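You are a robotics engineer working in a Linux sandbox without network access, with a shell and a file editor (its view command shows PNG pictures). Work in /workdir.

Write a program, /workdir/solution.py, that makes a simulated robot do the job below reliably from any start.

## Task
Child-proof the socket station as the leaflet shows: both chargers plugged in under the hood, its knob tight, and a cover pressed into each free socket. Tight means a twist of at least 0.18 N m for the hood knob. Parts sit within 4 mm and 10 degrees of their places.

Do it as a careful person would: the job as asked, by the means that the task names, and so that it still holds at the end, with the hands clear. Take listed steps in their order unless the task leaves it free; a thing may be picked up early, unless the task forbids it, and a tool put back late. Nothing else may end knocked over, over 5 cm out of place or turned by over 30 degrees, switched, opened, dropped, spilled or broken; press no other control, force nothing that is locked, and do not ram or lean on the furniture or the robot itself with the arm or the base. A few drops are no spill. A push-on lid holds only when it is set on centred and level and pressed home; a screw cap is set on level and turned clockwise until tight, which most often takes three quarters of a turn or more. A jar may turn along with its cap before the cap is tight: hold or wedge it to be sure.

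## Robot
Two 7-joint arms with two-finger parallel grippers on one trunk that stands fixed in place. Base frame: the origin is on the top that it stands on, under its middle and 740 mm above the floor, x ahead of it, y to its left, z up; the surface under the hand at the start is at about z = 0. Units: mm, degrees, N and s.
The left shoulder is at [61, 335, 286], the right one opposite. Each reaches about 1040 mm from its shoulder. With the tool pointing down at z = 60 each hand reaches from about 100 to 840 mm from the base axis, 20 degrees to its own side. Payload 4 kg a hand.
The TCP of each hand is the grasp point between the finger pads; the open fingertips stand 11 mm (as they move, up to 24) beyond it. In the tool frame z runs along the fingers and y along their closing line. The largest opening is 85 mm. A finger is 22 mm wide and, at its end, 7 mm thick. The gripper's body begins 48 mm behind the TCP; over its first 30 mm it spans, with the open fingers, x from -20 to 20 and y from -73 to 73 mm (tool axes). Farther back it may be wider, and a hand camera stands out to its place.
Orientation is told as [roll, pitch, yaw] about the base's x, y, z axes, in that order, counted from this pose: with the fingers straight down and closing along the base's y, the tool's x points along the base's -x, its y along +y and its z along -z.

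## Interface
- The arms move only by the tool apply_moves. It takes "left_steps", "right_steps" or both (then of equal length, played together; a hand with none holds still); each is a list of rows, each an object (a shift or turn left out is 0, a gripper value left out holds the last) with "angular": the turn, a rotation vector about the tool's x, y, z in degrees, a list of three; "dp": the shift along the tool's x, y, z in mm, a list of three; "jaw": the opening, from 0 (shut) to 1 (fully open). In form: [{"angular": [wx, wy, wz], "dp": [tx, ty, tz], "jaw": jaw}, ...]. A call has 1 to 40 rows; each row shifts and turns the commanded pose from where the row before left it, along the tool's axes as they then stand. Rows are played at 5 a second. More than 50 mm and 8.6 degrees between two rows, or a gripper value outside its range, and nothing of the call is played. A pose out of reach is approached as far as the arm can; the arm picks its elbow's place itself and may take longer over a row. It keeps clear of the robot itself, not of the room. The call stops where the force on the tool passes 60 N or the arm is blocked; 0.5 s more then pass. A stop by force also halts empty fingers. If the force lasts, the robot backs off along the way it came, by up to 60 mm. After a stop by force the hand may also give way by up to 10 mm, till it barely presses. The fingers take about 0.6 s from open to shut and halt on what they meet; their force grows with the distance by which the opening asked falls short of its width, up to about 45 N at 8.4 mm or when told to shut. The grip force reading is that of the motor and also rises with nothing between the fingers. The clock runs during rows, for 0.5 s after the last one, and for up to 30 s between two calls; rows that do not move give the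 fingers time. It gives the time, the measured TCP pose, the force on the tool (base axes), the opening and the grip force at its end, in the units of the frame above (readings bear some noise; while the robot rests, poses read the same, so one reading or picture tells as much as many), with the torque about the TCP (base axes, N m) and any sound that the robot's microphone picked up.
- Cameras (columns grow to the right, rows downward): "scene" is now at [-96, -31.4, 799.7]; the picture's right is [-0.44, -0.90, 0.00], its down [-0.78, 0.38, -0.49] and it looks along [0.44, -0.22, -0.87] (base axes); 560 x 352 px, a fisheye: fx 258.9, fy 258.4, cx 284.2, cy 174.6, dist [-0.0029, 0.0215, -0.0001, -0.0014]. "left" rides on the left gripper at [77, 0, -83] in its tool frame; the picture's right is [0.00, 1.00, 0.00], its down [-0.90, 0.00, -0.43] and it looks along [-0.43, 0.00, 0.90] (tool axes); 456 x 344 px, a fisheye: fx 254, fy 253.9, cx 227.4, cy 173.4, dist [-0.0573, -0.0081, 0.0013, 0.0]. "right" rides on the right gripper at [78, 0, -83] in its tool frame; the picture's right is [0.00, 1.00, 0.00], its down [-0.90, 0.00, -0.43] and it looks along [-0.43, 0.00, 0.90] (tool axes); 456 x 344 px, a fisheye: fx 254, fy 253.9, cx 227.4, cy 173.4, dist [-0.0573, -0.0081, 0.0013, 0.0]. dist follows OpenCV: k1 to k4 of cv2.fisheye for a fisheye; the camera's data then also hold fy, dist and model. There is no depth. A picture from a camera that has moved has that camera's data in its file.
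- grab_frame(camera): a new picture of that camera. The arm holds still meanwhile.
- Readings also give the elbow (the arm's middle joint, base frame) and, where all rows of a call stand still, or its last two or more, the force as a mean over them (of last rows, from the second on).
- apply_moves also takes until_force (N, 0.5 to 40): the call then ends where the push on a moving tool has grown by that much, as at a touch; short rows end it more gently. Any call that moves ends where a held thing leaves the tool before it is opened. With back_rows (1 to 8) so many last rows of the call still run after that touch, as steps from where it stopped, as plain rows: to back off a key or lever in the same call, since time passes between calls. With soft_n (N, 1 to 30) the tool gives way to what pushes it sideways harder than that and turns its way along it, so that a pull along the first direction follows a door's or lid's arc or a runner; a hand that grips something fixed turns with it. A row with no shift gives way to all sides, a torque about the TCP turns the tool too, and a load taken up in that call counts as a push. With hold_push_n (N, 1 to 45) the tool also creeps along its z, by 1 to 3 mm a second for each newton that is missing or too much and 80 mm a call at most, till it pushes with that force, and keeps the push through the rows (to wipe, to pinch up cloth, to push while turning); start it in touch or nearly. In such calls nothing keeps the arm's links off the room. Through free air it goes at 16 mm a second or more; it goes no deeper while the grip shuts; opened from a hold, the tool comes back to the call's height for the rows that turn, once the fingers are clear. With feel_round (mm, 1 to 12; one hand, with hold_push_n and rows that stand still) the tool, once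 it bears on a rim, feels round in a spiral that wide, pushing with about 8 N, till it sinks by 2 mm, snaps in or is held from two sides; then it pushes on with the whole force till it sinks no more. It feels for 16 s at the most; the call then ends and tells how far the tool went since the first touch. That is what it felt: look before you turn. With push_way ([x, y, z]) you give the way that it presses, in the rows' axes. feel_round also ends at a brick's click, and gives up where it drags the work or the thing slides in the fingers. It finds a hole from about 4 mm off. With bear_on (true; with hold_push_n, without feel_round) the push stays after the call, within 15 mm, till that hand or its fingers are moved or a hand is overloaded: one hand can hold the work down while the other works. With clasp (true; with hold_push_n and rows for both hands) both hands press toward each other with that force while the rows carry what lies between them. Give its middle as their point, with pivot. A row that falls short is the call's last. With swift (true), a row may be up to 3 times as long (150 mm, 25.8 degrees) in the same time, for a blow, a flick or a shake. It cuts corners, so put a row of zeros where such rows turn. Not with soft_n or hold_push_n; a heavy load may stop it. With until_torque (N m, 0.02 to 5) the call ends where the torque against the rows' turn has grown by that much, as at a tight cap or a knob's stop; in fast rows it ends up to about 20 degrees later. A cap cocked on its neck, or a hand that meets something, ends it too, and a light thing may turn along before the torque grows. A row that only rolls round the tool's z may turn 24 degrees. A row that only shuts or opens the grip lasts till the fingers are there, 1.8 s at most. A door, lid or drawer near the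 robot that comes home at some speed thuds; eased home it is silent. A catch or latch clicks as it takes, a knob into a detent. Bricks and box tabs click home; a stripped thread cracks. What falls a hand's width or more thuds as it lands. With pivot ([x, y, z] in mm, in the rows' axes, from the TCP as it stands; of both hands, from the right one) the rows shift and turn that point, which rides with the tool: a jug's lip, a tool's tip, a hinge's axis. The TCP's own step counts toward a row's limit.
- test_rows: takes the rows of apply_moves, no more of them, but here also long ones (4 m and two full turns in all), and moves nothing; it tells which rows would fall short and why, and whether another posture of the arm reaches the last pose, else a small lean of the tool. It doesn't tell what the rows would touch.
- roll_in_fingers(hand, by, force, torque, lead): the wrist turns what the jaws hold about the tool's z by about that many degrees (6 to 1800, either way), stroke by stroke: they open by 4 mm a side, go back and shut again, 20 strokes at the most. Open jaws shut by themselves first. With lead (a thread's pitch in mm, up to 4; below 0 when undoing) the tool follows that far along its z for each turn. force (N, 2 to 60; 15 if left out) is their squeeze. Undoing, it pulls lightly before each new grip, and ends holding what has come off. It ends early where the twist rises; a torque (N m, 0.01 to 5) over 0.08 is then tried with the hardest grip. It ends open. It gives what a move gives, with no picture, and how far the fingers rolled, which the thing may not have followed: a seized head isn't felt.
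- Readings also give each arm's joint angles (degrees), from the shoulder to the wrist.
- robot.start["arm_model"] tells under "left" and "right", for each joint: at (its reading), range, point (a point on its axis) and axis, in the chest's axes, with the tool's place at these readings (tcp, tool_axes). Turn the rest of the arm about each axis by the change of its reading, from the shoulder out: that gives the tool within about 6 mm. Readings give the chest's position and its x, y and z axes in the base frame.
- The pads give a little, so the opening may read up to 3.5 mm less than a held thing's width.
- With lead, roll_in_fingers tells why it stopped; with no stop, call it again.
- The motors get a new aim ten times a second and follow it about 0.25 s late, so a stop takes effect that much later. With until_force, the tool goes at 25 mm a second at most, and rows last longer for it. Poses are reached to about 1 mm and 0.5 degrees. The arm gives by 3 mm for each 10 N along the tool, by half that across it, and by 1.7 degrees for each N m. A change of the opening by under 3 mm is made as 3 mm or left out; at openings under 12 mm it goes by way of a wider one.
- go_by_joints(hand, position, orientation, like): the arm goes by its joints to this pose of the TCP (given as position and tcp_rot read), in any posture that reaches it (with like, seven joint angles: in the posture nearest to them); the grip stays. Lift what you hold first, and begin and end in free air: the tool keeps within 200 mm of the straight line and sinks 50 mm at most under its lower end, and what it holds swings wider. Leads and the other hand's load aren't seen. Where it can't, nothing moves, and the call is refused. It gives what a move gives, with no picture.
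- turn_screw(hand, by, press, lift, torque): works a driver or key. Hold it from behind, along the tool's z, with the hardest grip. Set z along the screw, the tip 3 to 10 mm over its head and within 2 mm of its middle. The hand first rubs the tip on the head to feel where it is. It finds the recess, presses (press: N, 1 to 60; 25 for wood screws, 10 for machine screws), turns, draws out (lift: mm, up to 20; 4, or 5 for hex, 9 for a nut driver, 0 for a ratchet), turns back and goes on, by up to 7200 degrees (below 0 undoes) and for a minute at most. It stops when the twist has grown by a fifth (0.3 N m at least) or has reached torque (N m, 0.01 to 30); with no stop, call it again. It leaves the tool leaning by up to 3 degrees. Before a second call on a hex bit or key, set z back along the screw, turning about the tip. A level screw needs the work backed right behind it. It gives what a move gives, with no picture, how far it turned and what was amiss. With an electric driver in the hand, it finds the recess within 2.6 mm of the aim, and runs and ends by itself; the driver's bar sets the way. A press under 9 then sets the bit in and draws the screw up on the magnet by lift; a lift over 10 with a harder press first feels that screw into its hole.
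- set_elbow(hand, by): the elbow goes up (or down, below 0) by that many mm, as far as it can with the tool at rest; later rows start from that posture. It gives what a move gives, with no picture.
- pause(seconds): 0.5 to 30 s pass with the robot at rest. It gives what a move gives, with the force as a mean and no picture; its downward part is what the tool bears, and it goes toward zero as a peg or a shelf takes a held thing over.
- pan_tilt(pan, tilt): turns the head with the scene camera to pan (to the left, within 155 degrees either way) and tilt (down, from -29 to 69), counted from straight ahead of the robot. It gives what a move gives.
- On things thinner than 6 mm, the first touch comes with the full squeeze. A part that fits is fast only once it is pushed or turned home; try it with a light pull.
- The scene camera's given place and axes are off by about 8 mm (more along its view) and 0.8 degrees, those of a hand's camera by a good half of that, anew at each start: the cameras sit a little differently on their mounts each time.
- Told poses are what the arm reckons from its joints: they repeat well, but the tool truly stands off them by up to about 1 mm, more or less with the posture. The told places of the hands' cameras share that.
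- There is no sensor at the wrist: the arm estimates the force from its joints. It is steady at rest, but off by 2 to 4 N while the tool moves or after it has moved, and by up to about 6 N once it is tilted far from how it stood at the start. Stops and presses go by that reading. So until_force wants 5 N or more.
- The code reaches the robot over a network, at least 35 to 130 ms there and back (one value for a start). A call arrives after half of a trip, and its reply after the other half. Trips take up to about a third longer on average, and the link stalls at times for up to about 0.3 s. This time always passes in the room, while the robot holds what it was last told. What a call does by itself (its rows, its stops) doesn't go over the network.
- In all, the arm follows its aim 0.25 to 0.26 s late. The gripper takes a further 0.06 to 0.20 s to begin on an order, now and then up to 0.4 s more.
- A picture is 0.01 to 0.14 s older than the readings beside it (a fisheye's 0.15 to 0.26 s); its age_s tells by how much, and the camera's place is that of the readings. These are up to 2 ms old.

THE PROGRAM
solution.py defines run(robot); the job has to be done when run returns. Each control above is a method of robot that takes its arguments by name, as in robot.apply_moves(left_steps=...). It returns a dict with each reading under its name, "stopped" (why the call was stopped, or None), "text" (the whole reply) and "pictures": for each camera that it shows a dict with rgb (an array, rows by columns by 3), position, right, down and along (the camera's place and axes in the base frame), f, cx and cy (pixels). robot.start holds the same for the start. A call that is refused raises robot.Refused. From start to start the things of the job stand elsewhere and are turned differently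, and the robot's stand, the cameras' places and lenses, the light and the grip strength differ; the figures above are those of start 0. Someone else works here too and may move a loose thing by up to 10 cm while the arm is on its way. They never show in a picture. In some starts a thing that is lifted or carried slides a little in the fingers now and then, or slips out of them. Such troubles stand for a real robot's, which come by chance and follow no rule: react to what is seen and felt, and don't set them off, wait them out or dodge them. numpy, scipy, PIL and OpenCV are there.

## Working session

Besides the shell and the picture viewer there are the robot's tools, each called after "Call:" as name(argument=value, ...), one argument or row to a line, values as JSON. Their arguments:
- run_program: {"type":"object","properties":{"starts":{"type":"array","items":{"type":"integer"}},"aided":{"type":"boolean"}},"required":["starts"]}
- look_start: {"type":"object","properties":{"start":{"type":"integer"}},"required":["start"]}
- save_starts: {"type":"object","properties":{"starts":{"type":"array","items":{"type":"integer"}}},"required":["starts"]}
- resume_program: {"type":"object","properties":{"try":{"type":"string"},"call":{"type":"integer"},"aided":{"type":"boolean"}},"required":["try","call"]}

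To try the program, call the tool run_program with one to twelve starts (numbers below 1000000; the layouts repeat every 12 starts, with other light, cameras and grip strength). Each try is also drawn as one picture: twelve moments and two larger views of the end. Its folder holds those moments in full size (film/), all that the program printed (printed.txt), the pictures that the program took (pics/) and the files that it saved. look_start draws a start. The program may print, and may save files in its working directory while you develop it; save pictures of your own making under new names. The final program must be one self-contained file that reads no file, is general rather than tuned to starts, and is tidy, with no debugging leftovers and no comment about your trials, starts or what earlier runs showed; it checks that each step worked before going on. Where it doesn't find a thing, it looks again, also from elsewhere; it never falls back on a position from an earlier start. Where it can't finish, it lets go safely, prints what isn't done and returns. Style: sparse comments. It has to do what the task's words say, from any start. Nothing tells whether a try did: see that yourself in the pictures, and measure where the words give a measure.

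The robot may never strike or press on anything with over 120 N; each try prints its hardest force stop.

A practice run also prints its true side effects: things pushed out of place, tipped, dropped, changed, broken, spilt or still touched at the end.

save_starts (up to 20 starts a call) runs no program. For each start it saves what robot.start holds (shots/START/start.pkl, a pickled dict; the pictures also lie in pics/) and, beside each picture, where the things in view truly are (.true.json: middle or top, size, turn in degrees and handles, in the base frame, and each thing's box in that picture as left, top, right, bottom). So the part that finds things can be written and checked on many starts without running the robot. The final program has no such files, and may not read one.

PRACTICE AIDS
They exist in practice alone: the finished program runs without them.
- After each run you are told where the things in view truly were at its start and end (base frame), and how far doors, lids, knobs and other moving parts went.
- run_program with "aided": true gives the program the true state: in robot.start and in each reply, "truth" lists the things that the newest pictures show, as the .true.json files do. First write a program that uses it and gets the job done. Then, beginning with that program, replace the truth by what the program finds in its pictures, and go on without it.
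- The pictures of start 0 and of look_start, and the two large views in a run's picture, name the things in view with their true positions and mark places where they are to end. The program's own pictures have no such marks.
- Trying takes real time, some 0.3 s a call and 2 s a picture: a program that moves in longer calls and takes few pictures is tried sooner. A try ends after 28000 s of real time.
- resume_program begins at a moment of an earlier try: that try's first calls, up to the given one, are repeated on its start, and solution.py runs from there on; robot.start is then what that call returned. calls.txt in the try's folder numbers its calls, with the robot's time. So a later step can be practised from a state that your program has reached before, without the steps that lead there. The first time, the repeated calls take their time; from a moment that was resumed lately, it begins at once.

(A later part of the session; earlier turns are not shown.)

```bash
cd /workdir; cat src/f_work.py
```

```text
class Handling(Station):
    """Taking parts up, passing them on and putting them down."""

    def taking(self, arm, thing, grips, skip):
        """The cost of taking the thing with each of the grips."""
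        poses = thing.T @ grips
        slope = abs(poses[:, 2, 1])
        return (self.effort(arm, poses, GRIPS[thing.shape].opening, 70, skip) + self.glare(poses)
                + np.where(slope < 0.4, (slope / 0.05) ** 2, np.inf))

    def relocate(self, view, thing):
        """Finds the thing again and tells how far it has moved."""
        before = thing.T
        if thing.state == "fallen":
            T = self.stand(view, thing.shape, before)
        else:
            self.loose.remove(thing)
            self.take_stock(view)
            near = [t for t in self.loose if t.shape is thing.shape and t.state == "standing"
                    and (not t.shape.blades or apart(t.T, before) < 30)]
            T = None
            if near:
                self.loose[self.loose.index(near[0])] = thing
                turn = wrap(yaw_of(near[0].T) - yaw_of(before), 180) * (thing.shape is not KNOB)
                T, thing.state = pose(near[0].T[:3, 3], yaw_of(before) + turn), "standing"
        if T is None:
            self.doubted.append(thing)
            raise Trouble(f"the {thing.shape.name} is not where it was")
        thing.T = T
        return apart(before, T) + norm(turn_between(before, T))

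    def pick(self, arm, thing, choices):
        """Takes the thing with the cheapest of the grips that `choices` gives. A fallen one that
        cannot be taken is pushed to a better place for the next attempt."""
        failed = []
        self.make_way(arm)
        arm.jaw(GRIPS[thing.shape].opening)
        for _ in range(6):
            grips, costs = choices()
            costs = costs + sum(30 * (norm((thing.T @ grips)[:, :3, 0] - way) < 0.3) for way in failed)
            if not np.isfinite(costs.min()):
                break
            choice = grips[costs.argmin()]
            print("   grip", desc(choice @ DOWN), costs.min())  #D
            with suppress(Blocked):
                self.travel(arm, raised(thing.T @ choice, 70))
                if self.relocate(arm.look(), thing) > 10:
                    continue
                if arm.reaches(thing.T @ choice) and self.close_on(arm, thing, choice):
                    return
            failed.append((thing.T @ choice)[:3, 0])
        self.doubted.append(thing)
        if thing.state == "fallen":
            self.nudge(thing)
        raise Trouble(f"the {thing.shape.name} could not be taken")

    def close_on(self, arm, thing, choice):
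        shape, goal = thing.shape, thing.T @ choice
        up = frame(goal[:3, 1], [0, 0, 1])[:3, 2]
        arm.slide(shifted(goal, up * (45 if thing.state == "fallen" else 30)))
        arm.push(goal, 5, until_force=10)
        arrived = norm(arm.measured[:3, 3] - goal[:3, 3]) < 2.5
        T = self.stand(arm.look(), shape, thing.T) if arrived and thing.state == "standing" else thing.T
        if arrived and T is not None and apart(T, thing.T) < 3:
            width = self.grasp(arm, Thing(shape, T, thing.state))
            if arm.held:
                self.loose.remove(thing)
                if thing.state == "standing":
                    arm.bias = inv(self.sight_load(arm, [arm.look()], (0,))) @ arm.held.T
            elif shape is CHARGER and thing.state == "fallen" and 32 < width < 38:
                # Its two sides look alike; the width tells that they were mixed up.
                thing.T = thing.T @ pose(yaw=90)
        arm.push(shifted(arm.aim, 24 * up), 6)
        arm.slide(raised(arm.aim, 40))
        return bool(arm.held)

    @staticmethod
    def grasp(arm, thing):
        """Shuts the fingers on the thing, which the pads centre and square, and keeps it if it
        is as wide as it should be. Gives the width."""
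        shape = thing.shape
        T = inv(arm.measured) @ thing.T @ pose(shape.middle)
        across = T[1, :3]
        line = unit(across * [1, 1, 0]) if shape.round else np.sign(across) * (abs(across) == abs(across).max())
        arm.jaw(0)
        width = arm.read("width")
        if abs(width - norm(line * shape.size)) > (1.2 if shape is CHARGER else 3):
            arm.jaw(GRIPS[shape].opening)
        else:
            T[:3, :3] = Rotation.align_vectors([0, 1, 0], T[:3, :3] @ line)[0].as_matrix() @ T[:3, :3]
            arm.held = Thing(shape, shifted(T, [0, -T[1, 3], 0]) @ pose(-shape.middle), thing.state)
            arm.bias = np.eye(4)
        return width

    def meetings(self, giver, taker, grip):
        """Poses in the air at which one hand can take the part from the other, with their cost."""
        turns = np.tile(np.eye(4), (2500, 1, 1))
        turns[:, :3, :3] = Rotation.random(len(turns), random_state=0).as_matrix()
        poses = np.vstack([shifted(turns, [x, 0, z]) for x, z in ((380, 190), (420, 240), (330, 300))])
        costs = poses[:, 2, 3] / 50
        for arm, tools in ((giver, giver.carrying(poses)), (taker, poses @ grip)):
            wrists = apply(tools, [0, 0, -arm.links[2]])[:, 0]
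            costs = costs + arm.strain(tools) + arm.strain(tools @ pose([0, 0, -90]))
            costs = costs + beyond(-arm.side * wrists[:, 1], -220, 40) + beyond(-wrists[:, 2], -230, 20)
        best = np.argsort(costs)[:40]
        poses, costs = poses[best], costs[best]
        for tools in (giver.carrying(poses), poses @ grip):
            costs = costs + beyond(-self.gaps(tools, hand_spheres(85)).min(1), -50, 8)
        return poses, costs

    def meet(self, giver, taker, onward):
        """Brings both hands together in the air, and gives the grip that the taker is to have."""
        shape = giver.held.shape
        passing = take_over_costs(shape, inv(giver.held.T)) + onward
        if np.isinf(passing.min()):
            raise Trouble(f"the {shape.name} has to be laid down another way")
        best = np.argsort(passing)[:6]
        grips = grips_on(shape)[0][best]
        poses, costs = map(np.array, zip(*[self.meetings(giver, taker, grip) for grip in grips]))
        costs = (costs + passing[best, None]).ravel()
        taker.jaw(GRIPS[shape].opening)
        for _ in range(5):
            i = self.go_to_one(giver, giver.carrying(np.vstack(poses)), costs)
            grip, costs[i] = grips[i // poses.shape[1]], np.inf
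            print("   meeting", desc(grip @ DOWN), costs.min(), passing[best[i // poses.shape[1]]], desc(giver.load))  #D
            with suppress(Blocked):
                taker.swing(giver.load @ grip @ pose([0, 0, -90]))
                return grip
        raise Blocked("the hands cannot meet")

    def hand_over(self, giver, taker, onward):
        """Passes the part to the other hand, which takes it the right way up. `onward` is what
        each of its grips would cost afterwards."""
        shape, grip = giver.held.shape, self.meet(giver, taker, onward)
        try:
            for back, slides in ((45, (0, 8, 16)), (0, (0,))):
                views = [giver.look(), taker.look()]
                before = giver.load  #D
                giver.held.T = self.sight_load(giver, views, slides)
                T, support = fit(views, shape, giver.load, (2, 2, 2, 2, 2, 0 if shape.round else 2), (5, 3, 2), giver.load)
                print("   offered pic", STATE["pics"], desc(inv(before) @ T), round(support, 2), truth_of(shape, T))  #D
                if taker.push(T @ grip @ pose([0, 0, -back]), 6, until_force=12):
                    raise Trouble("the hands got in each other's way")
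            self.grasp(taker, Thing(shape, T, "fallen"))
            if not taker.held:
                raise Trouble(f"the other hand missed the {shape.name}")
            giver.held = None
            giver.jaw(GRIPS[shape].opening + 6)
        finally:
            empty = taker if giver.held else giver
            empty.push(empty.aim @ pose([0, 0, -90]), 10)
            self.stow(empty)
            taker.parked = empty is taker

    def room(self, points, skip=None):
        """The free space round points on the table; the arms' columns need a wider berth."""
        things = [t for t in self.obstacles(skip) if t.shape is not TABLE]
        return np.min([t.distance(points) - 50 * (t.shape in (COLUMN, LEAFLET)) for t in things], 0)

    def put_down(self, arm):
        """Lays the held part on a free spot of the table, turned so that it is easy to take again."""
        shape = arm.held.shape
        spots = np.array([[x, y, 0] for x in range(200, 380, 20) for y in range(-300, 320, 20)], float)
        rests = np.array([pose(spot, turn) @ shifted(T, -T[:3, 3]) for spot in spots[np.argsort(-self.room(spots))[:3]]
                          for turn in ANY_TURN for T in (arm.load, DOWN @ arm.held.T)])
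        rests[:, 2, 3] -= apply(rests, np.vstack([shape.corners, *shape.prongs]))[..., 2].min(1)
        grips, tilt = grips_on(shape)
        again = [min(50, *(self.taking(arm, Thing(shape, T), grips, None) + tilt)) for T in rests]
        poses = arm.carrying(rests)
        costs = np.minimum(self.effort(arm, poses, GRIPS[shape].opening), 200) + arm.strain(raised(poses, 40))
        self.go_to_one(arm, raised(poses, 40), costs + again)
        arm.push(raised(arm.aim, -60), 5, until_force=7)
        self.let_go(arm)

    def nudge(self, thing):
        """Pushes a part that cannot be gripped, with the shut fingers, to where it has more room."""
        reach = norm(thing.shape.size[:2]) / 2 + 14
        ways = list(itertools.product(ANY_TURN, (0, 90, 180, 270), (25, 70, 120)))

        def along(share, more):
            return np.array([pose(thing.centre, turn) @ pose([share * far + more, 0, fingertip(0) - 2], spin) @ DOWN
                             for turn, spin, far in ways])

        def choices(arm):
            starts, landing = along(0, -reach), raised(along(1, reach - 14), -fingertip(0))[:, :3, 3]
            pushing = np.max([self.effort(arm, along(share, 0), 0, 60, thing) for share in np.linspace(0, 1, 5)], 0)
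            result = beyond(-self.room(landing, thing), -50, 8) + norm(landing - thing.centre) / 30
            return starts, self.effort(arm, starts, 0, 60) + pushing + result

        arm, starts, costs = self.better_arm(choices, 0)
        arm.jaw(0)
        i = self.go_to_one(arm, raised(starts, 60), costs)
        print("   nudge", desc(starts[i] @ DOWN), along(1, 0)[i][:3, 3], costs[i])  #D
        if not arm.push(starts[i], 5, until_force=8):
            arm.push(along(1, 0)[i], 4, until_force=10)

    @staticmethod
    def let_go(arm):
        shape, arm.held = arm.held.shape, None
        arm.jaw(GRIPS[shape].opening)
        arm.slide(raised(arm.aim, 60), 15)

    @staticmethod
    def sight_load(arm, views, slides):
        """How the held part seems to sit in the fingers, if it has slid by about one of `slides`.
        One that was upright all the time can only have slid down its axis."""
        shape, tool = arm.held.shape, arm.measured
        if arm.held.state == "standing":
            axes, ways = frame(tool[:3, 1], arm.load[:3, 2]), [-arm.load[:3, 2]]
            slack = (0.05, 0.3, 5, 0, 0, 0) if shape.round else (0.7, 0.3, 5, 0, 4, 0)
        else:
            axes, ways = tool, [(tool @ pose(pitch=way))[:3, 2] for way in range(0, 360, 45)]
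            slack = (3, 0.3, 3, 0, 3, 0)
        shifts = np.unique([slide * way + 0.0 for slide in slides for way in ways], axis=0)
        fits = [fit(views, shape, shifted(arm.load, shift), slack, (8, 5, 3), axes) for shift in shifts]
        return inv(tool) @ max(fits, key=lambda f: f[1])[0]


class Job(Handling):
    """Takes the parts one by one and fits them."""

    def free_seats(self, shape):
        return [seat for seat in self.seats if seat.shape is shape and not seat.filled]

    def placing(self, arm, seat, grips, skip=None):
        """The cost of setting a part into the seat with each of the grips."""
        flips = [pose(yaw=turn) for turn in range(0, 360, 90 if seat.shape is KNOB else 180)]
        opening = GRIPS[seat.shape].opening
        return np.min([self.effort(arm, self.place_of(seat) @ flip @ grips, opening, 60, skip) for flip in flips], 0)

    def options(self, arm, thing, seats):
        """For each seat, the cost of each proper grip on the thing with this arm."""
        grips, tilt = grips_on(thing.shape)
        cost = self.taking(arm, thing, grips, thing) + tilt
        return [cost + self.placing(arm, seat, grips, thing) for seat in seats]

    def plan(self, shape):
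        """The next part of this shape to take, its seat, the arm for it and the cost."""
        seats = self.free_seats(shape)
        things = [thing for thing in self.loose if thing.shape is shape]
        things = [thing for thing in things if thing.state == "fallen"][:1] or things
        if not things:
            raise Trouble(f"no loose {shape.name} is in sight")
        costs = np.array([[np.min(self.options(arm, t, seats), 1) for t in things] for arm in self.arms])
        costs = np.minimum(costs, 1000) + np.array([arm.parked for arm in self.arms])[:, None, None]
        best, arms = costs.min(0), costs.argmin(0)
        i, k = min(zip(*linear_sum_assignment(best)), key=lambda p: best[p] + 5 * self.arms[arms[p]].parked)
        print("   plan", shape.name, things[i].T[:2, 3], self.place_of(seats[k])[:2, 3], costs[:, i, k])  #D
        return things[i], seats[k], self.arms[arms[i, k]], best[i, k]

    def fetch(self, shape):
        """Gets a part into a hand the right way up. Gives the arm and the part's seat."""
        thing, seat, arm, cost = self.plan(shape)
        if cost > (45 if thing.state == "fallen" else 500):
            taker = self.fetch_with_both(thing, cost)
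            if taker:
                grip = inv(taker.held.T)[None]
                return taker, min(self.free_seats(shape), key=lambda seat: self.placing(taker, seat, grip)[0])
        self.pick(arm, thing, lambda: (grips_on(shape)[0], self.options(arm, thing, [seat])[0]))
        return arm, seat

    def fetch_with_both(self, thing, limit):
        """One hand takes the thing as it lies and passes it on, if that costs less than `limit`."""
        def holds(giver, onward):
            grips, tilt = holds_on(thing)
            passing = [min(*take_over_costs(thing.shape, grip) + onward, 100) for grip in grips]
            return grips, self.taking(giver, thing, grips, None) + tilt + passing

        plans, proper = [], grips_on(thing.shape)[0]
        for giver, taker in (self.arms, self.arms[::-1]):
            onward = np.min([self.placing(taker, seat, proper, thing) for seat in self.free_seats(thing.shape)], 0)
            plans.append((holds(giver, onward)[1].min(), giver, taker, onward))
        print("   holds", [plan[0] for plan in plans])  #D
        cost, giver, taker, onward = min(plans, key=lambda plan: plan[0])
        if cost >= limit:
            return None
        self.pick(giver, thing, lambda: holds(giver, onward))
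        self.hand_over(giver, taker, onward)
        return taker

    def line_up(self, arm, seat, height):
        """Brings the held part over its seat, measures both, and gives the pose it is to end in."""
        flips = np.array([pose(yaw=turn) for turn in (ANY_TURN if seat.shape is KNOB else (0, 180))])
        poses = arm.carrying(self.place_of(seat, arm) @ flips)
        costs = self.effort(arm, poses, GRIPS[seat.shape].opening, height) + self.glare(poses)
        flip = flips[self.go_to_one(arm, raised(poses, height), costs)]
        view = arm.look()
        before = arm.held.T  #D
        arm.held.T = self.sight_load(arm, [view], (0, 5, 10, 15)) @ arm.bias
        face, count = refine_face(view, arm.faces[seat.block], self.pitches[seat.block])
        print("   in hand", desc(inv(before) @ arm.held.T), truth_of(seat.shape, arm.load), "face", desc(inv(arm.faces[seat.block]) @ face)[[0, 1, 5]], count)  #D
        return face @ seat.local @ flip

    @staticmethod
    def touch_down(arm, place, start, end, force):
        """Lowers the held part over `place` till it meets something, and gives its height."""
        arm.push(arm.carrying(raised(place, start)), 10)
        arm.push(arm.carrying(raised(place, end)), 2.5, until_force=force)
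        return arm.load[2, 3] - place[2, 3]

    def gauge(self, arm, seat, place, gripped):
        """Stands the blades on the face beside their slots, to tell how far the part has slid
        from the pose in which it was gripped."""
        blades = seat.shape.blades
        beside = shifted(place, self.faces[seat.block][:3, :2] @ (np.sign(seat.local[:2, 3]) * [SLOT, 5]))
        miss = self.touch_down(arm, beside, blades + 10, blades - 9, 10) - blades
        if miss < -7:
            raise Trouble(f"the {seat.shape.name} is not held as it should be")
        slid = (arm.measured @ gripped)[2, 3] - place[2, 3] - blades
        tipped = norm(turn_between(gripped, arm.held.T))
        print("   gauge miss", round(miss, 1), "slid", round(slid, 1), "tipped", round(tipped, 1))  #D
        if abs(slid) < 0.9 and tipped < 2.5 and apart(arm.measured @ gripped, arm.load) < 4:
            arm.held.T = gripped
            arm.shift_load([0, 0, -slid])
            slid = tipped = 0
        else:
            ray = apply(arm.load, seat.shape.middle)[0] - apply(arm.measured, HAND_CAMERA)[0]
            arm.shift_load(-miss * ray / min(ray[2], -0.5 * norm(ray)) if miss else 0)
        arm.push(raised(arm.aim, 4), 4)
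        return abs(slid) + tipped

    def feel_for_slots(self, arm, place, search):
        """Probes till the blades are well in the slots. Breaks off if the part slides in the fingers."""
        blades = arm.held.shape.blades
        for _ in range(60):
            probe = search.best()
            trial = place @ pose([*probe[:2], 0], probe[2])
            rest = arm.force
            depth = blades - self.touch_down(arm, trial, blades + 3, blades - 11, 11)
            first = depth  #D
            for force in (14, 18):
                if 2.2 < depth < 5.5:
                    arm.bear_down(force, rest)
                    depth = blades + place[2, 3] - arm.load[2, 3]
            print("   probe", probe, round(first, 1), round(depth, 1))  #D
            if depth > 4:
                return True
            arm.push(arm.carrying(raised(trial, blades + (6 if depth > 1.2 else 3))), 5)
            if depth < -1.2:
                return False
            search.rule_out(probe, depth > 1.2)
        raise Trouble(f"the {arm.held.shape.name}'s blades did not find the slots")

    @staticmethod
    def press(arm, rest):
        """Pushes ever harder till it snaps in, then eases off. Tells whether it did."""
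        snapped = any(arm.bear_down(force, rest) for force in (18, 24, 29, 34, 39, 44, 48, 52, 52))
        arm.push(shifted(arm.aim, (arm.measured - arm.aim)[:3, 3]), 6)
        return snapped

    def plug_in(self, arm, seat):
        shape, doubt = seat.shape, 4 * (arm.held.state == "fallen")
        for _ in range(3):
            gripped = arm.held.T
            place = self.line_up(arm, seat, shape.blades + (40 if shape is COVER else 55))
            rest = arm.force
            slid = self.gauge(arm, seat, place, gripped)
            doubt += min(slid, 5)
            if self.feel_for_slots(arm, place, Search(0.9 + 0.1 * doubt, 1.2 + (1.5 + 1.5 * doubt) * shape.round)):
                break
            arm.slide(raised(arm.aim, 20))
        else:
            raise Trouble(f"the {shape.name} keeps sliding in the fingers")
        snapped = not doubt and self.press(arm, rest)
        self.let_go(arm)
        if self.height_in_seat(arm, seat) > 3 or not snapped:
            self.press_top(seat)

    def press_top(self, seat):
        """Presses a part home with the shut fingertips and feels that it is down."""
        def choices(arm):
            top = raised(self.place_of(seat, arm), seat.shape.size[2] + fingertip(0))
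            poses = np.array([top @ pose(yaw=turn) @ DOWN for turn in ANY_TURN])
            return poses, self.effort(arm, poses, 0, 40) + norm(poses[:, :3, 0] - arm.aim[:3, 0])

        arm, poses, costs = self.better_arm(choices, 30)
        arm.jaw(0)
        goal = poses[self.go_to_one(arm, raised(poses, 40), costs)]
        arm.slide(raised(goal, 20), 10)
        rest = arm.force
        arm.push(raised(goal, -2), 2.5, until_force=10)
        first = arm.measured[2, 3] - goal[2, 3]  #D
        in_slots = arm.measured[2, 3] - goal[2, 3] < seat.shape.blades - 2
        snapped = in_slots and self.press(arm, rest)
        left = arm.measured[2, 3] - goal[2, 3]
        print("   press top", round(first, 1), snapped, round(left, 1))  #D
        arm.slide(raised(goal, 60))
        if not snapped and abs(left) > 1.5:
            raise Trouble(f"the {seat.shape.name} did not go home")

    def put_over_stud(self, arm, seat, clear):
        """Lowers the hood or knob from the height at which it clears the stud, and feels for the
        hole unless it goes all the way down. Gives its height."""
        place = self.line_up(arm, seat, clear + 22)
        for offset in ((0, 0, 0), (5, 0, 0), (-5, 0, 0), (0, 5, 0), (0, -5, 0)):
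            found = self.touch_down(arm, shifted(place, offset), clear + 6, -5, 8) < 3 or arm.feel_round(6)
            height = arm.load[2, 3] - place[2, 3]
            print("   stud", offset, found, round(height, 1))  #D
            if found and height < 10:
                return height
            arm.push(raised(arm.aim, 14), 5)
        raise Trouble(f"the {seat.shape.name} did not go down over the stud")

    def set_hood(self, arm, seat):
        self.put_over_stud(arm, seat, STUD_TOP)
        self.let_go(arm)
        if abs(self.height_in_seat(arm, seat)) > 5:
            raise Trouble("the hood does not sit on the block")

    def screw_knob(self, arm, seat):
        height = self.put_over_stud(arm, seat, STUD_TOP - HOOD.size[2])
        opening = GRIPS[KNOB].opening
        if arm.held.T[2, 2] > -0.9995 or norm(arm.held.T[:2, 3]) > 1 or abs(height - THREAD) > 1.5:
            self.let_go(arm)
            grips, tilt = grips_on(KNOB)
            poses = raised(self.place_of(seat, arm), THREAD) @ grips[tilt == 0]
            goal = poses[self.go_to_one(arm, raised(poses, 40), self.effort(arm, poses, opening, 40) + self.glare(poses))]
            if arm.push(goal, 4, until_force=10):
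                raise Trouble("the knob is not on its stud")
        arm.held = None
        for _ in range(7):
            arm.roll(720, torque=KNOB_TORQUE, lead=1.0)
            if "rose to the torque" in arm.reply["text"] and self.twist_felt(arm) > 0.2:
                break
        else:
            raise Trouble("the knob did not get tight")
        arm.slide(raised(arm.aim, 60), 15)
        if self.height_in_seat(arm, seat) > 3:
            raise Trouble("the knob is tight but not down on the hood")

    @staticmethod
    def twist_felt(arm):
        """Turns the knob a little further in the hardest grip, and gives the twist that this takes."""
        arm.jaw(0)
        twists = []
        for _ in range(4):
            arm.push(arm.aim @ pose(yaw=2), 5)
            twists.append(arm.read("moment")[2])
        arm.jaw(GRIPS[KNOB].opening)
        print("   twists", twists)  #D
        return np.mean(twists[1:])

    def height_in_seat(self, arm, seat):
        """Looks whether the part stands at its seat, and gives its height over it."""
        place, view = self.place_of(seat, arm), arm.look()
        slack = (1, 1, 4, 0, 0, 0 if seat.shape.round else 4)
        T, support = max((fit([view], seat.shape, raised(place, h), slack) for h in (0, 8)), key=lambda f: f[1])
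        print("   sits", seat.shape.name, desc(inv(place) @ T), round(support, 2), truth_of(seat.shape, T))  #D
        if support < 0.3 or apart(T, place) > 5:
            raise Trouble(f"the {seat.shape.name} is not in its place")
        return T[2, 3] - place[2, 3]

    def fit_one(self, shape, look_first):
        if look_first:
            self.survey(shape, self.withdraw())
        arm, seat = self.fetch(shape)
        if shape.blades:
            self.plug_in(arm, seat)
        elif shape is HOOD:
            self.set_hood(arm, seat)
        else:
            self.screw_knob(arm, seat)
        seat.filled = True

    def withdraw(self):
        """Lifts the hands off the work and empties them. Gives where the last one was."""
        last = None
        for arm in self.arms:
            if not arm.parked:
                arm.aim = arm.measured
                last = arm.aim[:3, 3]
                arm.push(raised(arm.aim, np.clip(150 - last[2], 0, 50)), 10)
                if arm.held:
                    self.put_down(arm)
                    last = arm.aim[:3, 3]
        return last

    def clear_hands(self):
        self.withdraw()
        self.park_both()

    def attempt(self, step, *args):
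        """Runs a step and tells whether it worked."""
        try:
            step(*args)
        except (Trouble, self.robot.Refused) as why:
            print(f"Setback: {why}.")
            dump(self)  #D
            self.setbacks += 1
            return False
        return True

    def work(self):
        if not any(self.attempt(self.find_station) for _ in range(3)):
            return
        failures, look_first = 0, True
        for shape in (CHARGER, COVER, HOOD, KNOB):
            while self.free_seats(shape):
                look_first = not self.attempt(self.fit_one, shape, look_first)
                failures = failures + 1 if look_first else 0
                if failures == 12:
                    return


def run(robot):
    job = Job(robot)
    job.work()
    if not any(job.attempt(job.clear_hands) for _ in range(3)):
        print("The hands could not be parked.")
    left = [seat.shape.name for seat in job.seats if not seat.filled] if job.seats else ["all parts"]
    print(f"Not fitted: {', '.join(left)}." if left else "The station is child-proofed.")
```

```bash
cd /workdir; cat src/c_find.py src/d_arm.py
```

```text
def find_blocks(view):
    """The two white socket blocks, the left one first, as poses of their faces."""
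    x, y = grid((76, 84), 4)
    template = cv2.GaussianBlur(patch(x, y, (0, 0), (60, 68)), (0, 0), 1)
    hits = match(view, view.rgb.min(2), pose([300, 0, FACE]), np.array([260, 420]), template, 4, 10,
                 range(-40, 41, 10), count=2, spacing=120)
    if len(hits) < 2 or hits[1][0] < 0.6:
        return None
    return sorted((T for _, T in hits), key=lambda T: -T[1, 3])


def find_leaflet(view, blocks):
    """The leaflet, from the foot of its sheet behind the blocks."""
    x, y = grid((32, 232), 4)
    template = patch(x, y, (32, 0), (32, 210))
    red, green, _ = np.moveaxis(cv2.GaussianBlur(view.rgb, (0, 0), 1) + 8, -1, 0)
    paper = np.log(green) + 4 * np.clip(np.log(green / red), -0.2, 0.05)
    behind = np.mean([T[:3, 3] for T in blocks], 0) + [230, 0, -FACE]
    hits = match(view, paper, pose(behind), np.array([140, 260]), template, 4, 0.05, range(-30, 31, 3))
    return Thing(LEAFLET, hits[0][1] @ pose(pitch=27)) if hits and hits[0][0] > 0.5 else None


def find_rail(view, rider):
    """The rail under a part that seems to stand at pose `rider`."""
    x, y = grid((32, 125), 1.5)
    template = patch(x, y, (0, 0), (22, 115)) - patch(x, y, (0, 0), (8, 105))
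    image = np.clip(view.likeness(RAIL), 0, 2) * (view.likeness(COVER) < 1)
    hits = match(view, image, rider, np.array([4.5, 105]), template, 1.5, 0.3, range(0, 180, 4))
    if hits:
        hits = match(view, image, hits[0][1], 6, template, 1.5, 0.3, np.arange(-4, 4.1, 0.5))
    print("   rail", hits and (round(hits[0][0], 2), hits[0][1][:2, 3], round(yaw_of(hits[0][1]), 1)))  #D
    return raised(hits[0][1], -RAIL.size[2]) if hits and hits[0][0] > 0.3 else None


def find_blobs(view, shape, z):
    """Rough poses of all patches with the shape's colour and size, for a foot at height z."""
    mask = ((view.likeness(shape) > 1) & (view.hidden == 0)).astype(np.uint8)
    height = z + shape.size[2] * (1 if shape is PORT else 0.6)
    full = shape.size[0] * shape.size[1]
    found = []
    for contour in cv2.findContours(mask, cv2.RETR_EXTERNAL, cv2.CHAIN_APPROX_NONE)[0]:
        places = view.at(contour[:, 0], height)[:, :2].astype(np.float32)
        if len(places) > 7 and 0.25 * full < cv2.contourArea(cv2.convexHull(places)) < 3 * full:
            centre, sides, angle = cv2.minAreaRect(places)
            found.append(pose([*centre, z], angle + 90 * (sides[0] < sides[1])))
    return found


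def find_strays(view, shape, near):
    """Points on the lines of sight to parts that may lie round `near`, the likeliest first."""
    view.hidden[200:] = 1
    if shape is not CHARGER:
        points = [T[:3, 3] + 1.2 * shape.middle for T in find_blobs(view, shape, 0)]
        return sorted((p for p in points if norm(p - near) < 220), key=lambda p: norm(p - near))
    x, y = grid((36, 36), 3)
    template = cv2.GaussianBlur((np.hypot(x, y) < 21).astype(np.float32), (0, 0), 1)
    image = np.clip(view.likeness(shape) * (1 - view.hidden), 1.2, 2).astype(np.float32)
    hits = match(view, image, pose([*near[:2], 25]), 170, template, 3, 0.3, count=3, spacing=30)
    return [T[:3, 3] for score, T in hits if score > 0.42]


def socket_spots(pitch):
    return [(x, y * pitch) for x in (30, -30) for y in (1, -1)]


def find_face(view, near):
    """A block's face by its pattern of plates, as (score, pose, half the pitch of its columns)."""
    x, y = grid((54, 60), 1)
    hits = []
    for pitch in (30, 34):
        template = np.zeros(x.shape, np.float32)
        for sx, sy in socket_spots(pitch):
            template -= patch(x, y, (sx, sy), (20, 20))
            template -= 4 * sum(patch(x, y, (sx + d, sy), (1.2, 3.75)) for d in (SLOT, -SLOT))
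        found = match(view, view.grey, near, 45, cv2.GaussianBlur(template, (0, 0), 1.2), 1, 3, range(-12, 13, 2))
        hits += [(*hit, pitch) for hit in found]
    return max(hits, key=lambda hit: hit[0], default=(0, near, 0))


def find_slots(view, face, pitch, reach=2.5):
    """The open slots of a block, as (point on its face, pixel)."""
    x, y = grid((4, 6.4), 0.4)
    template = -cv2.GaussianBlur(patch(x, y, (0, 0), (1.1, 3.75)), (0, 0), 1.8)
    seen = []
    for (sx, sy), d in itertools.product(socket_spots(pitch), (SLOT, -SLOT)):
        point = [sx + d, sy, 0]
        for score, T in match(view, view.grey, face @ pose(point), reach, template, 0.4, 4):
            if score > 0.8 and view.inside(view.project(T[:3, 3]), 12):
                seen.append((point, view.project(T[:3, 3])))
    return seen


def solve_mount(sightings, face):
    """The camera's mounting error and the block's pose, from slots seen from several sides.
    Each picture is also allowed a small error of the arm."""
    doubt = np.array([3.5, 3.5, 6] + [0.4] * 3 + [50] * 3 + ([0.4] * 3 + [0.1] * 3) * len(sightings))

    def unpack(x):
        return twist(x[:6]), face @ pose([x[6], x[7], 0], x[8])

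    def misses(x):
        mount, block = unpack(x)
        seen = [view.correct(mount @ twist(own)).project(apply(block, points)) - pixels
                for (view, points, pixels), own in zip(sightings, x[9:].reshape(-1, 6))]
        return np.r_[np.vstack(seen).ravel(), 0.2 * x / doubt]

    result = least_squares(misses, 0 * doubt, loss="soft_l1", f_scale=0.3)
    return (*unpack(result.x), np.median(abs(result.fun[:-len(doubt)])))


def refine_face(view, face, pitch, free=False):
    """The block's pose as this picture shows it, and how many slots told so."""
    seen = find_slots(view, face, pitch)
    if len(seen) < 2:
        return face, 0
    points, pixels = map(np.array, zip(*seen))

    def misses(x):
        moved = face @ pose([x[0], x[1], 0], x[2])
        return np.r_[(view.project(apply(moved, points)) - pixels).ravel(), x[:2] / 4, x[2] * (0.1 if free else 2)]

    x = least_squares(misses, np.zeros(3), loss="soft_l1", f_scale=0.4).x
    return face @ pose([x[0], x[1], 0], x[2]), len(seen)


class Clue:
    """What one picture shows of a part near a point, laid on a plane across the line of sight."""

    def __init__(self, view, shape, point):
        def laid(image):
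            return view.flat(image.astype(np.float32), plane, [64 * self.step] * 2, self.step)[0]

        def vote(likeness):
            return np.clip(2 * (laid(likeness) - 1), -1, 1) * shown

        self.shape, self.eye, self.step = shape, view.eye, shape.size[0] / 55
        self.range = norm(point - view.eye)
        plane = frame(unit(np.cross(point - view.eye, [0, 0, 1])), point - view.eye, point)
        self.back, shown = inv(plane), laid(1 - view.hidden)
        self.body = vote(view.likeness(shape))
        self.blades = vote(view.coolness()) if shape is CHARGER else self.body
        dark = 6 * (1 - view.grey / (cv2.medianBlur(view.grey.astype(np.uint8), 15) + 1.0))
        self.marks = vote(cv2.dilate(view.likeness(PORT) if shape is CHARGER else dark, np.ones((3, 3))))
        down, across = np.gradient(cv2.GaussianBlur(np.log(laid(view.rgb) + 15), (0, 0), 1), axis=(0, 1))
        slope = ((across + 1j * down) ** 2).mean(2)
        self.edges = gaussian_filter(slope / (abs(slope) + 0.025 ** 2) * shown, 1)

    def hull(self, T, points):
        q = apply(self.back @ T, points)
        cells = q[:, 1::-1] * self.range / (self.range + q[:, 2:]) / self.step + 64
        return cv2.convexHull(cells.astype(np.float32))[:, 0]

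    @staticmethod
    def read(image, cells):
        cells = np.clip(cells.round().astype(int), 0, 128)
        return image[cells[..., 1], cells[..., 0]]

    def on_edges(self, hull, skip=None):
        """The length of a polygon that runs along edges."""
        sides = np.roll(hull, -1, 0) - hull
        cells = hull + np.linspace(0.06, 0.94, 8)[:, None, None] * sides
        along = sides @ [1, 1j]
        weights = 1 if skip is None else self.read(skip, cells) != 1
        return -(self.read(self.edges, cells) * weights * along.conj() ** 2 / (abs(along) + 1e-6)).real.sum() / 8

    def score(self, T):
        """How well a part at T explains the picture, by its outline, its blades and its marks."""
        mask = np.zeros(self.body.shape, np.uint8)
        body, blades = self.hull(T, self.shape.corners), [self.hull(T, prong) for prong in self.shape.prongs]
        for label, hull in [(2, blade) for blade in blades] + [(1, body)]:
            cv2.fillConvexPoly(mask, (hull * 16).astype(np.int32), label, shift=4)
        total = self.body[mask == 1].sum() * (0.3 if self.shape is CHARGER else 1) + self.blades[mask == 2].sum()
        behind = T[:3, 2] @ (self.eye - T[:3, 3]) > 0
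        total += 5 * (self.on_edges(body) + sum(self.on_edges(blade, mask if behind else None) for blade in blades))
        for mark in self.shape.marks:
            facing = (1 if mark[2] else -1) * T[:3, 2] @ unit(self.eye - apply(T, mark)[0])
            total += 150 * np.clip(facing - 0.2, 0, 0.5) * self.read(self.marks, self.hull(T, [mark])[0])
        return total


def find_middle(views, shape, near):
    """The point round `near` that has the part's colour in all pictures."""
    steps = np.arange(-48, 49, 4)
    points = np.stack(np.meshgrid(near[0] + steps, near[1] + steps, np.arange(6, 110, 4)), -1).reshape(25, -1, 3)
    total = 0
    for view in views:
        image = np.where(view.hidden > 0, 0.4, np.clip(view.likeness(shape) - 0.9, 0, 1) ** (2 if shape is CHARGER else 0.3)).astype(np.float32)
        blur = 0.35 * shape.size[1] * view.focal[0] / norm(near - view.eye)
        total = total + view.sample(cv2.GaussianBlur(image, (0, 0), blur), view.project(points))
    return points.reshape(-1, 3)[(total - norm(points - near) / 100).argmax()]


def find_fallen(views, shape, near):
    """The pose of a part that lies anyhow, and the share of its outline that lies on edges."""
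    middle = find_middle(views, shape, near)
    clues = [Clue(view, shape, middle) for view in views]
    foot, rng = pose(-shape.middle), np.random.default_rng(0)
    solid = np.vstack([shape.corners, *shape.prongs])

    def score(M):
        sunk = max(-1.5 - apply(M @ foot, solid)[:, 2].min(), 0)
        return sum(clue.score(M @ foot) for clue in clues) - 100 * sunk

    def climb(M, size, tries):
        best = score(M)
        for scale in np.geomspace(size, size / 4, tries):
            trial = M @ twist(rng.normal(0, scale, 6) * [1, 1, 1, 3, 3, 3] * (rng.random(6) < 0.5))
            value = score(trial)
            if value > best:
                best, M = value, trial
        return M

    def sift(poses, *rounds):
        for count, size, tries in rounds:
            poses = [climb(M, size, tries) for M in sorted(poses, key=score, reverse=True)[:count]]
        return max(poses, key=score)

    starts = [pose(middle + rng.normal(0, 4, 3), yaw, tilt) @ pose(yaw=spin) for tilt in (0, 25, 50, 90, 135, 180)
              for yaw in range(0, 360, 10) for spin in (0, 90)]
    M = sift(starts, (24, 5, 60), (5, 2, 120))
    turns = ([pose(yaw=spin, roll=flip) for spin in range(0, 180, 10) for flip in (0, 180)] if shape.round
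             else [twist(np.r_[0, 0, 0, turn]) for turn in Rotation.create_group("O").as_rotvec(degrees=True)])
    M = sift([M @ turn for turn in turns], (12, 1.5, 60), (3, 0.8, 120))
    return fit(views, shape, M @ foot, (2, 2, 2, 4, 4, 0 if shape.round else 4), (2, 2), M)


def fingertip(opening):
    """How far the fingertips stand beyond the TCP."""
    return np.interp(opening, [0, 20, 33, 44, 54, 70, 85], [23.8, 24.3, 23.1, 22.1, 20.2, 16.1, 11.1])


def hand_spheres(opening):
    """The hand as spheres (x, y, z, radius) in the tool frame."""
    tip, half = fingertip(opening), opening / 2
    balls = []
    for side in (1, -1):
        balls += [(x, side * (half + 3.5), tip - back, 3.5) for x in (-7.5, 0, 7.5) for back in (3.5, 14, 25)]
        balls += [(x, side * (half + 9), tip - back, 4.5) for x in (-4, 4) for back in (11, 23)]
        balls += [(0, side * (half + 10), tip - 42, 12), (0, side * (half + 13), -45, 20),
                  (0, side * 28, -70, 32), (77, side * 28, -92, 22)]
    balls += [(77, 0, -92, 22)] + [(0, 0, z, 48) for z in (-120, -170, -220, -270, -310)]
    return np.array(balls, float)


def hands_gap(A, B, opening):
    """The gap between two open hands, at pose A and at each of the poses B."""
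    balls = hand_spheres(opening)
    spans = norm(apply(A, balls[:, :3])[:, None] - apply(B, balls[:, :3])[:, None])
    return (spans - balls[:, 3] - balls[:, 3:]).min((1, 2))


def beyond(value, limit, scale):
    return (np.maximum(value - limit, 0) / scale) ** 2


class Arm:
    """One arm: its geometry, and moves that keep track of the commanded pose."""

    def __init__(self, robot, name):
        self.robot, self.name, self.reply = robot, name, robot.start
        model = robot.start["arm_model"][name]
        points = np.array(model["point"]) @ np.array(robot.start["chest axes"]) + robot.start["chest position"]
        self.shoulder = np.r_[points[0, :2], points[1, 2]]
        self.links = norm(np.diff(np.array(model["point"][1::2] + [model["tcp"]]), axis=0))
        self.sense = np.sign(model["axis"][0][2]) * np.array([1, 0, -1, 0, -1, 0, -1]) + [0, 1, 0, 1, 0, 1, 0]
        self.side = np.sign(self.shoulder[1])
        self.aim = self.measured
        self.mount = np.eye(4)
        self.faces = {}
        self.held, self.bias = None, np.eye(4)
        self.parked = False

    def read(self, key):
        return self.reply[f"{self.name}_{key}"]

    @property
    def measured(self):
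        return pose(self.read("position"), *self.read("tcp_rot")[::-1]) @ DOWN

    @property
    def force(self):
        return np.array(self.read("contact_force"))

    @property
    def load(self):
        return self.measured @ self.held.T

    def carrying(self, T):
        """The tool's pose with the held part at T."""
        return T @ inv(self.held.T)

    def shift_load(self, shift):
        self.held.T = inv(self.measured) @ shifted(self.load, shift)

    def joints_for(self, T):
        """Joint angles for tool poses with the elbow up; nan where out of reach."""
        upper, fore, hand = self.links
        wrist = T[..., :3, 3] - hand * T[..., :3, 2] - self.shoulder
        with np.errstate(invalid="ignore"):
            bend = np.arccos((norm(wrist) ** 2 - upper ** 2 - fore ** 2) / (2 * upper * fore))
        swing = np.arctan2(wrist[..., 1], wrist[..., 0])
        lean = np.arctan2(norm(wrist[..., :2]), wrist[..., 2]) - np.arctan2(
            fore * np.sin(bend), upper + fore * np.cos(bend))
        forearm = Rotation.from_euler("ZY", np.stack([swing, np.nan_to_num(lean + bend)], -1)).as_matrix()
        M = np.swapaxes(forearm, -1, -2) @ T[..., :3, :3] * [-1, -1, 1]
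        angles = [swing, lean, 0 * swing, bend, np.arctan2(M[..., 1, 2], M[..., 0, 2]),
                  np.arccos(np.clip(M[..., 2, 2], -1, 1)), np.arctan2(M[..., 2, 1], -M[..., 2, 0])]
        return np.degrees(np.stack(angles, -1)) * self.sense

    def pose_for(self, joints):
        q = np.asarray(joints) * self.sense
        T = pose(self.shoulder, q[0], q[1])
        for length, (turn, bend) in zip(self.links, (q[2:4], q[4:6], (q[6] + 180, 0))):
            T = T @ pose([0, 0, length], turn, bend)
        return T

    def strain(self, T):
        """A cost that grows toward the limits of the joints and of the wrist's room between the
        side wall and the other arm, and is infinite at them."""
        out = self.side * (T[..., 1, 3] - self.links[2] * T[..., 1, 2])
        bend, roll, wrist, spin = np.moveaxis(abs(self.joints_for(T)[..., 3:]), -1, 0)
        cost = (beyond(bend, 130, 6) + beyond(-bend, -40, 10) + beyond(spin, 135, 15) + beyond(roll, 70, 25)
                + beyond(-wrist, -25, 8) + beyond(wrist, 100, 6) + beyond(out, 440, 20) + beyond(-out, 280, 25))
        fine = (bend > 14) & (bend < 143) & (spin < 165) & (roll < 150) & (wrist > 8) & (wrist < 113)
        return np.where(fine & (out < 500), cost, np.inf)

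    def rows(self, T, step):
        shift, turn = T[:3, 3] - self.aim[:3, 3], turn_between(self.aim, T)
        count = int(np.clip(np.ceil(max(norm(shift) / step, norm(turn) / 6)), 1, 39))
        axes = [(self.aim @ twist(np.r_[0, 0, 0, turn * i / count]))[:3, :3] for i in range(count)]
        return [{"dp": (shift @ R / count).tolist(), "angular": (turn / count).tolist()} for R in axes]

    def play(self, rows, **options):
        self.reply = self.robot.apply_moves(**{f"{self.name}_steps": rows}, **options)
        return self.reply["stopped"]

    def reaches(self, T):
        return "every row" in self.robot.test_rows(**{f"{self.name}_steps": self.rows(T, 40)})["text"]

    def push(self, T, step, **options):
        """A straight move that may meet something. Tells whether it was stopped."""
        stopped = self.play(self.rows(T, step) + [{}], **options)
        self.aim = self.measured if stopped else T
        log(self, "push", T)  #D
        self.check_grip()
        return stopped

    def slide(self, T, step=25):
        """A straight move through free air."""
        for _ in range(3):
            stopped = self.push(T, step)
            if not stopped and norm(self.measured[:3, 3] - T[:3, 3]) < 2:
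                return
            self.aim = self.measured
            if stopped:
                break
        raise Trouble(f"the {self.name} hand did not get where it was sent")

    def bear_down(self, force, rest):
        """Pushes down with about that force, giving way sideways. Tells whether something snapped in."""
        felt = self.force - rest
        self.push(shifted(self.aim, [0.2 * felt[0], 0.2 * felt[1], 0.45 * (felt[2] - force)]), 3)
        return "snap" in self.reply["text"]

    def feel_round(self, reach):
        """Presses down and feels round in a spiral. Tells whether the load sank or is caught in a hole."""
        before = self.measured
        stopped = self.play([{}] * 3, hold_push_n=10, feel_round=reach, push_way=(-before[2, :3]).tolist())
        self.aim = self.measured
        log(self, "feel", before)  #D
        self.check_grip()
        return "it sank" in stopped if stopped else apart(before, self.aim) < reach / 3

    def swing(self, T):
        """A move by the joints."""
        angles = Rotation.from_matrix((T @ DOWN)[:3, :3]).as_euler("xyz", degrees=True)
        try:
            self.reply = self.robot.go_by_joints(hand=self.name, position=T[:3, 3].tolist(),
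                                                 orientation=angles.tolist(), like=self.joints_for(T).tolist())
        except self.robot.Refused as why:
            raise Blocked(str(why)) from why
        arrived = not self.reply["stopped"] and norm(self.measured[:3, 3] - T[:3, 3]) < 5
        self.aim = T if arrived else self.measured
        log(self, "swing", T)  #D
        self.check_grip()
        if not arrived:
            raise Trouble(f"the {self.name} arm was stopped on its way")

    def jaw(self, opening):
        self.play([{"jaw": opening / 85}, {}])
        log(self, "jaw", self.aim)  #D

    def roll(self, angle, **options):
        self.reply = self.robot.roll_in_fingers(hand=self.name, by=angle, force=20, **options)
        self.aim = self.measured
        log(self, "roll", self.aim)  #D

    def check_grip(self):
        if self.held and ("left the tool" in self.reply["text"] or self.read("width") < 8):
            name, self.held = self.held.shape.name, None
            raise Trouble(f"the {name} slipped out of the fingers")

    def look(self):
        self.reply = self.robot.pause(seconds=0.5)
        self.check_grip()
        view = View(self.robot.grab_frame(camera=self.name)["pictures"][self.name], self.measured, self.mount)
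        log(self, "look", self.aim)  #D
        return view

    def spheres(self, opening=None):
        balls = hand_spheres(self.read("width") if opening is None else opening)
        if self.held:
            shape = self.held.shape
            points = apply(self.held.T, np.vstack([shape.corners[::3], *shape.prongs]))
            balls = np.vstack([balls, np.c_[points, np.zeros(len(points))]])
        return balls

    def route(self, A, B, depth=2):
        """Poses to pass so that moves by the joints stay near the straight line from A to B."""
        middle = self.pose_for((self.joints_for(A) + self.joints_for(B)) / 2)
        stray = (A[:3, 3] + B[:3, 3]) / 2 - middle[:3, 3]
        via = shifted(middle, stray)
        if depth == 0 or norm(stray * [1, 1, 2]) < 30 or self.strain(via) > 8:
            return [B]
        return self.route(A, via, depth - 1) + self.route(via, B, depth - 1)

    def sweep(self, stops):
        joints = self.joints_for(np.array(stops))
        return np.array([self.pose_for(q) for a, b in zip(joints, joints[1:]) for q in np.linspace(a, b, 20)])
```

```bash
cd /workdir; cat src/z_debug.py; cat dev/t14.py dev/lg.sh dev/sum.sh dev/t13.py build.sh
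```

```text
np.set_printoptions(precision=2, suppress=True, linewidth=200)
STATE = {"truth": None, "n": 0, "pics": 0}


_print = print


def print(*a):
    with open("log.txt", "a") as f:
        _print(*a, file=f)
    if not str(a[0]).startswith(("#", "  ")):
        _print(*a)


def desc(T):
    return np.r_[T[:3, 3], Rotation.from_matrix(T[:3, :3]).as_euler("xyz", degrees=True)].round(2)


def truth_of(shape, T):
    t = [t for t in STATE["truth"] or [] if shape.name in t["name"].split()[-1]]
    if not t:
        return ""
    c = apply(T, [0, 0, (shape.size[2] - shape.blades) / 2])[0]
    t = min(t, key=lambda t: norm(np.array(t["centre"]) - c))
    return f"| mine-true {(c - t['centre']).round(1)} yaw {t['yaw']} tilt {t['tilt']}"


def log(arm, tag, T):
    r = arm.reply
    extra = [l[:220] for l in r["text"].split("\n") if l and not l.startswith(("left_", "right_", "left joints", "right joints", "time", "chest", "head", "stops so far"))]
    if tag == "look":
        print(f"#{STATE['n']} look {arm.name[0]} pic {STATE['pics']}")
        return
    print(f"#{STATE['n']} {r['time']:.0f}s {tag} {arm.name[0]}", desc(T @ DOWN).round(), "err", (arm.measured - T)[:3, 3].round(1), turn_between(T, arm.measured).round(1),
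          "F", np.round(arm.read("contact_force")), "w", arm.read("width"), "q", np.round(arm.read("joint angles"))[[2, 3, 6]], *extra)


def dump(job):
    import pickle
    pack = lambda ts: [(t.shape.name, t.T, t.state) for t in ts if t]
    pickle.dump({"loose": pack(job.loose), "rails": pack(job.rails), "leaflet": pack([job.leaflet]), "faces": job.faces, "pitches": job.pitches,
                 "filled": [s.filled for s in job.seats], "head_error": job.head_error, "start": {k: v for k, v in job.robot.start.items() if k not in ("pictures", "truth")},
                 "arms": [(a.mount, a.faces, a.parked, a.aim, pack([a.held]), a.bias) for a in job.arms]}, open(f"s{STATE['n']:04d}.pkl", "wb"))


class Spy:
    def __init__(self, robot):
        self._r = robot

    def __getattr__(self, name):
        f = getattr(self._r, name)
        if name in ("start", "Refused"):
            return f

        def call(**kw):
            STATE["n"] += 1
            try:
                out = f(**kw)
            except self._r.Refused as why:
                print("   blocked", why, kw if name == "go_by_joints" else name)
                raise
            if "left_position" in out:
                STATE["last"] = {k: v for k, v in out.items() if k != "pictures"}
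            if name == "grab_frame":
                import pickle
                STATE["truth"] = out.get("truth")
                STATE["pics"] += 1
                job = STATE["job"]
                pickle.dump({"cam": kw["camera"], "pic": out["pictures"][kw["camera"]], "read": STATE["last"], "truth": out.get("truth"),
                             "mount": {a.name: a.mount for a in job.arms}, "faces": {a.name: dict(a.faces) for a in job.arms},
                             "held": {a.name: (a.held.shape.name, a.held.T) for a in job.arms if a.held}}, open(f"p{STATE['pics']:03d}.pkl", "wb"))
            return out
        return call


_run, _init = run, Job.__init__


def _spy_init(self, robot):
    STATE["job"] = self
    _init(self, robot)


Job.__init__ = _spy_init


def run(robot):
    STATE.update(truth=None, n=0, pics=0, last={k: v for k, v in robot.start.items() if k != "pictures"})
    _run(Spy(robot))
exec(open('/workdir/dev/lib.py').read())
SH={s.name:s for s in (COVER,CHARGER,HOOD,KNOB,RAIL,LEAFLET)}
class R: pass
def restore(f):
    d=load(f); r=R(); r.start=d['start']; j=Job(r)
    j.faces,j.pitches=d['faces'],d['pitches']; j.lay_out_seats()
    for s,x in zip(j.seats,d['filled']): s.filled=x
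    j.loose=[Thing(SH[n],*T) for n,*T in d['loose']]; j.rails=[Thing(RAIL,*T) for n,*T in d['rails']]
    j.leaflet=Thing(LEAFLET,d['leaflet'][0][1]) if d['leaflet'] else None
    for a,(m,fa,p,aim,held,b) in zip(j.arms,d['arms']): a.mount,a.faces,a.parked,a.aim,a.bias=m,fa,p,aim,b
    return j
if __name__=='__main__':
    j=restore('runs/023_start22/s0227.pkl')
    t=j.loose[-1]; print(t.shape.name,desc(t.T)); t.state='fallen'
    g,tilt=holds_on(t)
    for a in j.arms:
        P=t.T@g
        gp=j.gaps(P,hand_spheres(43))
        names=[o.shape.name for o in j.obstacles()]
        for i in range(len(g)):
            print(a.name,desc(P[i]@DOWN).round(),'strain',a.strain(P[i]).round(1),a.strain(raised(P[i],70)).round(1),'gap',gp[i].min().round(1),names[gp[i].argmin()],'pass',take_over_costs(CHARGER,g[i]).min().round(1))
#!/bin/sh
# lg.sh run from to : compact log between call numbers
awk -v a=$2 -v b=$3 '/^#[0-9]+/{n=substr($1,2)+0} n>=a&&n<=b' /workdir/runs/$1*/log.txt | sed -E 's/stopped in row ([0-9]+) \([a-z]+ hand\): the force on the tool changed[^;]*;.*tool got/TOUCH/; s/stops so far: [0-9]+(, the hardest at [0-9]+ N)?//; s/ +/ /g; s/np.float[0-9]+//g; s/array//g; s/\[ /[/g' | cut -c1-${4:-200}
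#!/bin/sh
# sum.sh RUN [width]: the main events of each start
for d in /workdir/runs/$1*; do echo "== $d"; awk '/^#[0-9]+/{n=$1} /^(Setback|Stopped|Not fitted|The station|Traceback|   study|   holds|   meeting|   offered|   blocked|   nudge)/{print n, $0} /^   gauge/{if ($5>0.9||$5<-0.9||$7>2.5) print n,$0} /^   probe/{k++} /^   sits/{if(k>2) print n, "probes",k; k=0}' $d/log.txt | /workdir/dev/sq.sh ${2:-170}; done
exec(open('/workdir/dev/lib.py').read())
import sys
run=glob.glob('/workdir/runs/'+sys.argv[1]+'*')[0]
SH={s.name:s for s in (COVER,CHARGER,HOOD,KNOB)}
ims=[]
for i in map(int,sys.argv[2:]):
    d=load(f'{run}/p{i:03d}.pkl')
    im=np.clip(255*(d['pic']['rgb']/255)**.8,0,255).astype(np.uint8)[...,::-1].copy()
    if d['cam']!='scene':
        v=View(d['pic'],tool(d['read'],d['cam']),d['mount'][d['cam']])
        for h,(nm,T) in d['held'].items():
            for p in outline(v,SH[nm],tool(d['read'],h)@T)[1]: cv2.circle(im,(int(p[0]*16),int(p[1]*16)),8,(0,255,0),-1,cv2.LINE_AA,4)
        im=im[::-1,::-1].copy()
    cv2.putText(im,f"{i} {d['cam']}",(3,14),0,.5,(0,255,255),1)
    ims.append(im)
sheet(ims,min(3,len(ims)))
#!/bin/sh
cd /workdir
if [ "$1" = final ]; then cat src/[a-y]_*.py | grep -v '  #D$' > solution.py; else cat src/*.py > solution.py; fi
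python3 -c "import ast;ast.parse(open('/workdir/solution.py').read())"
```

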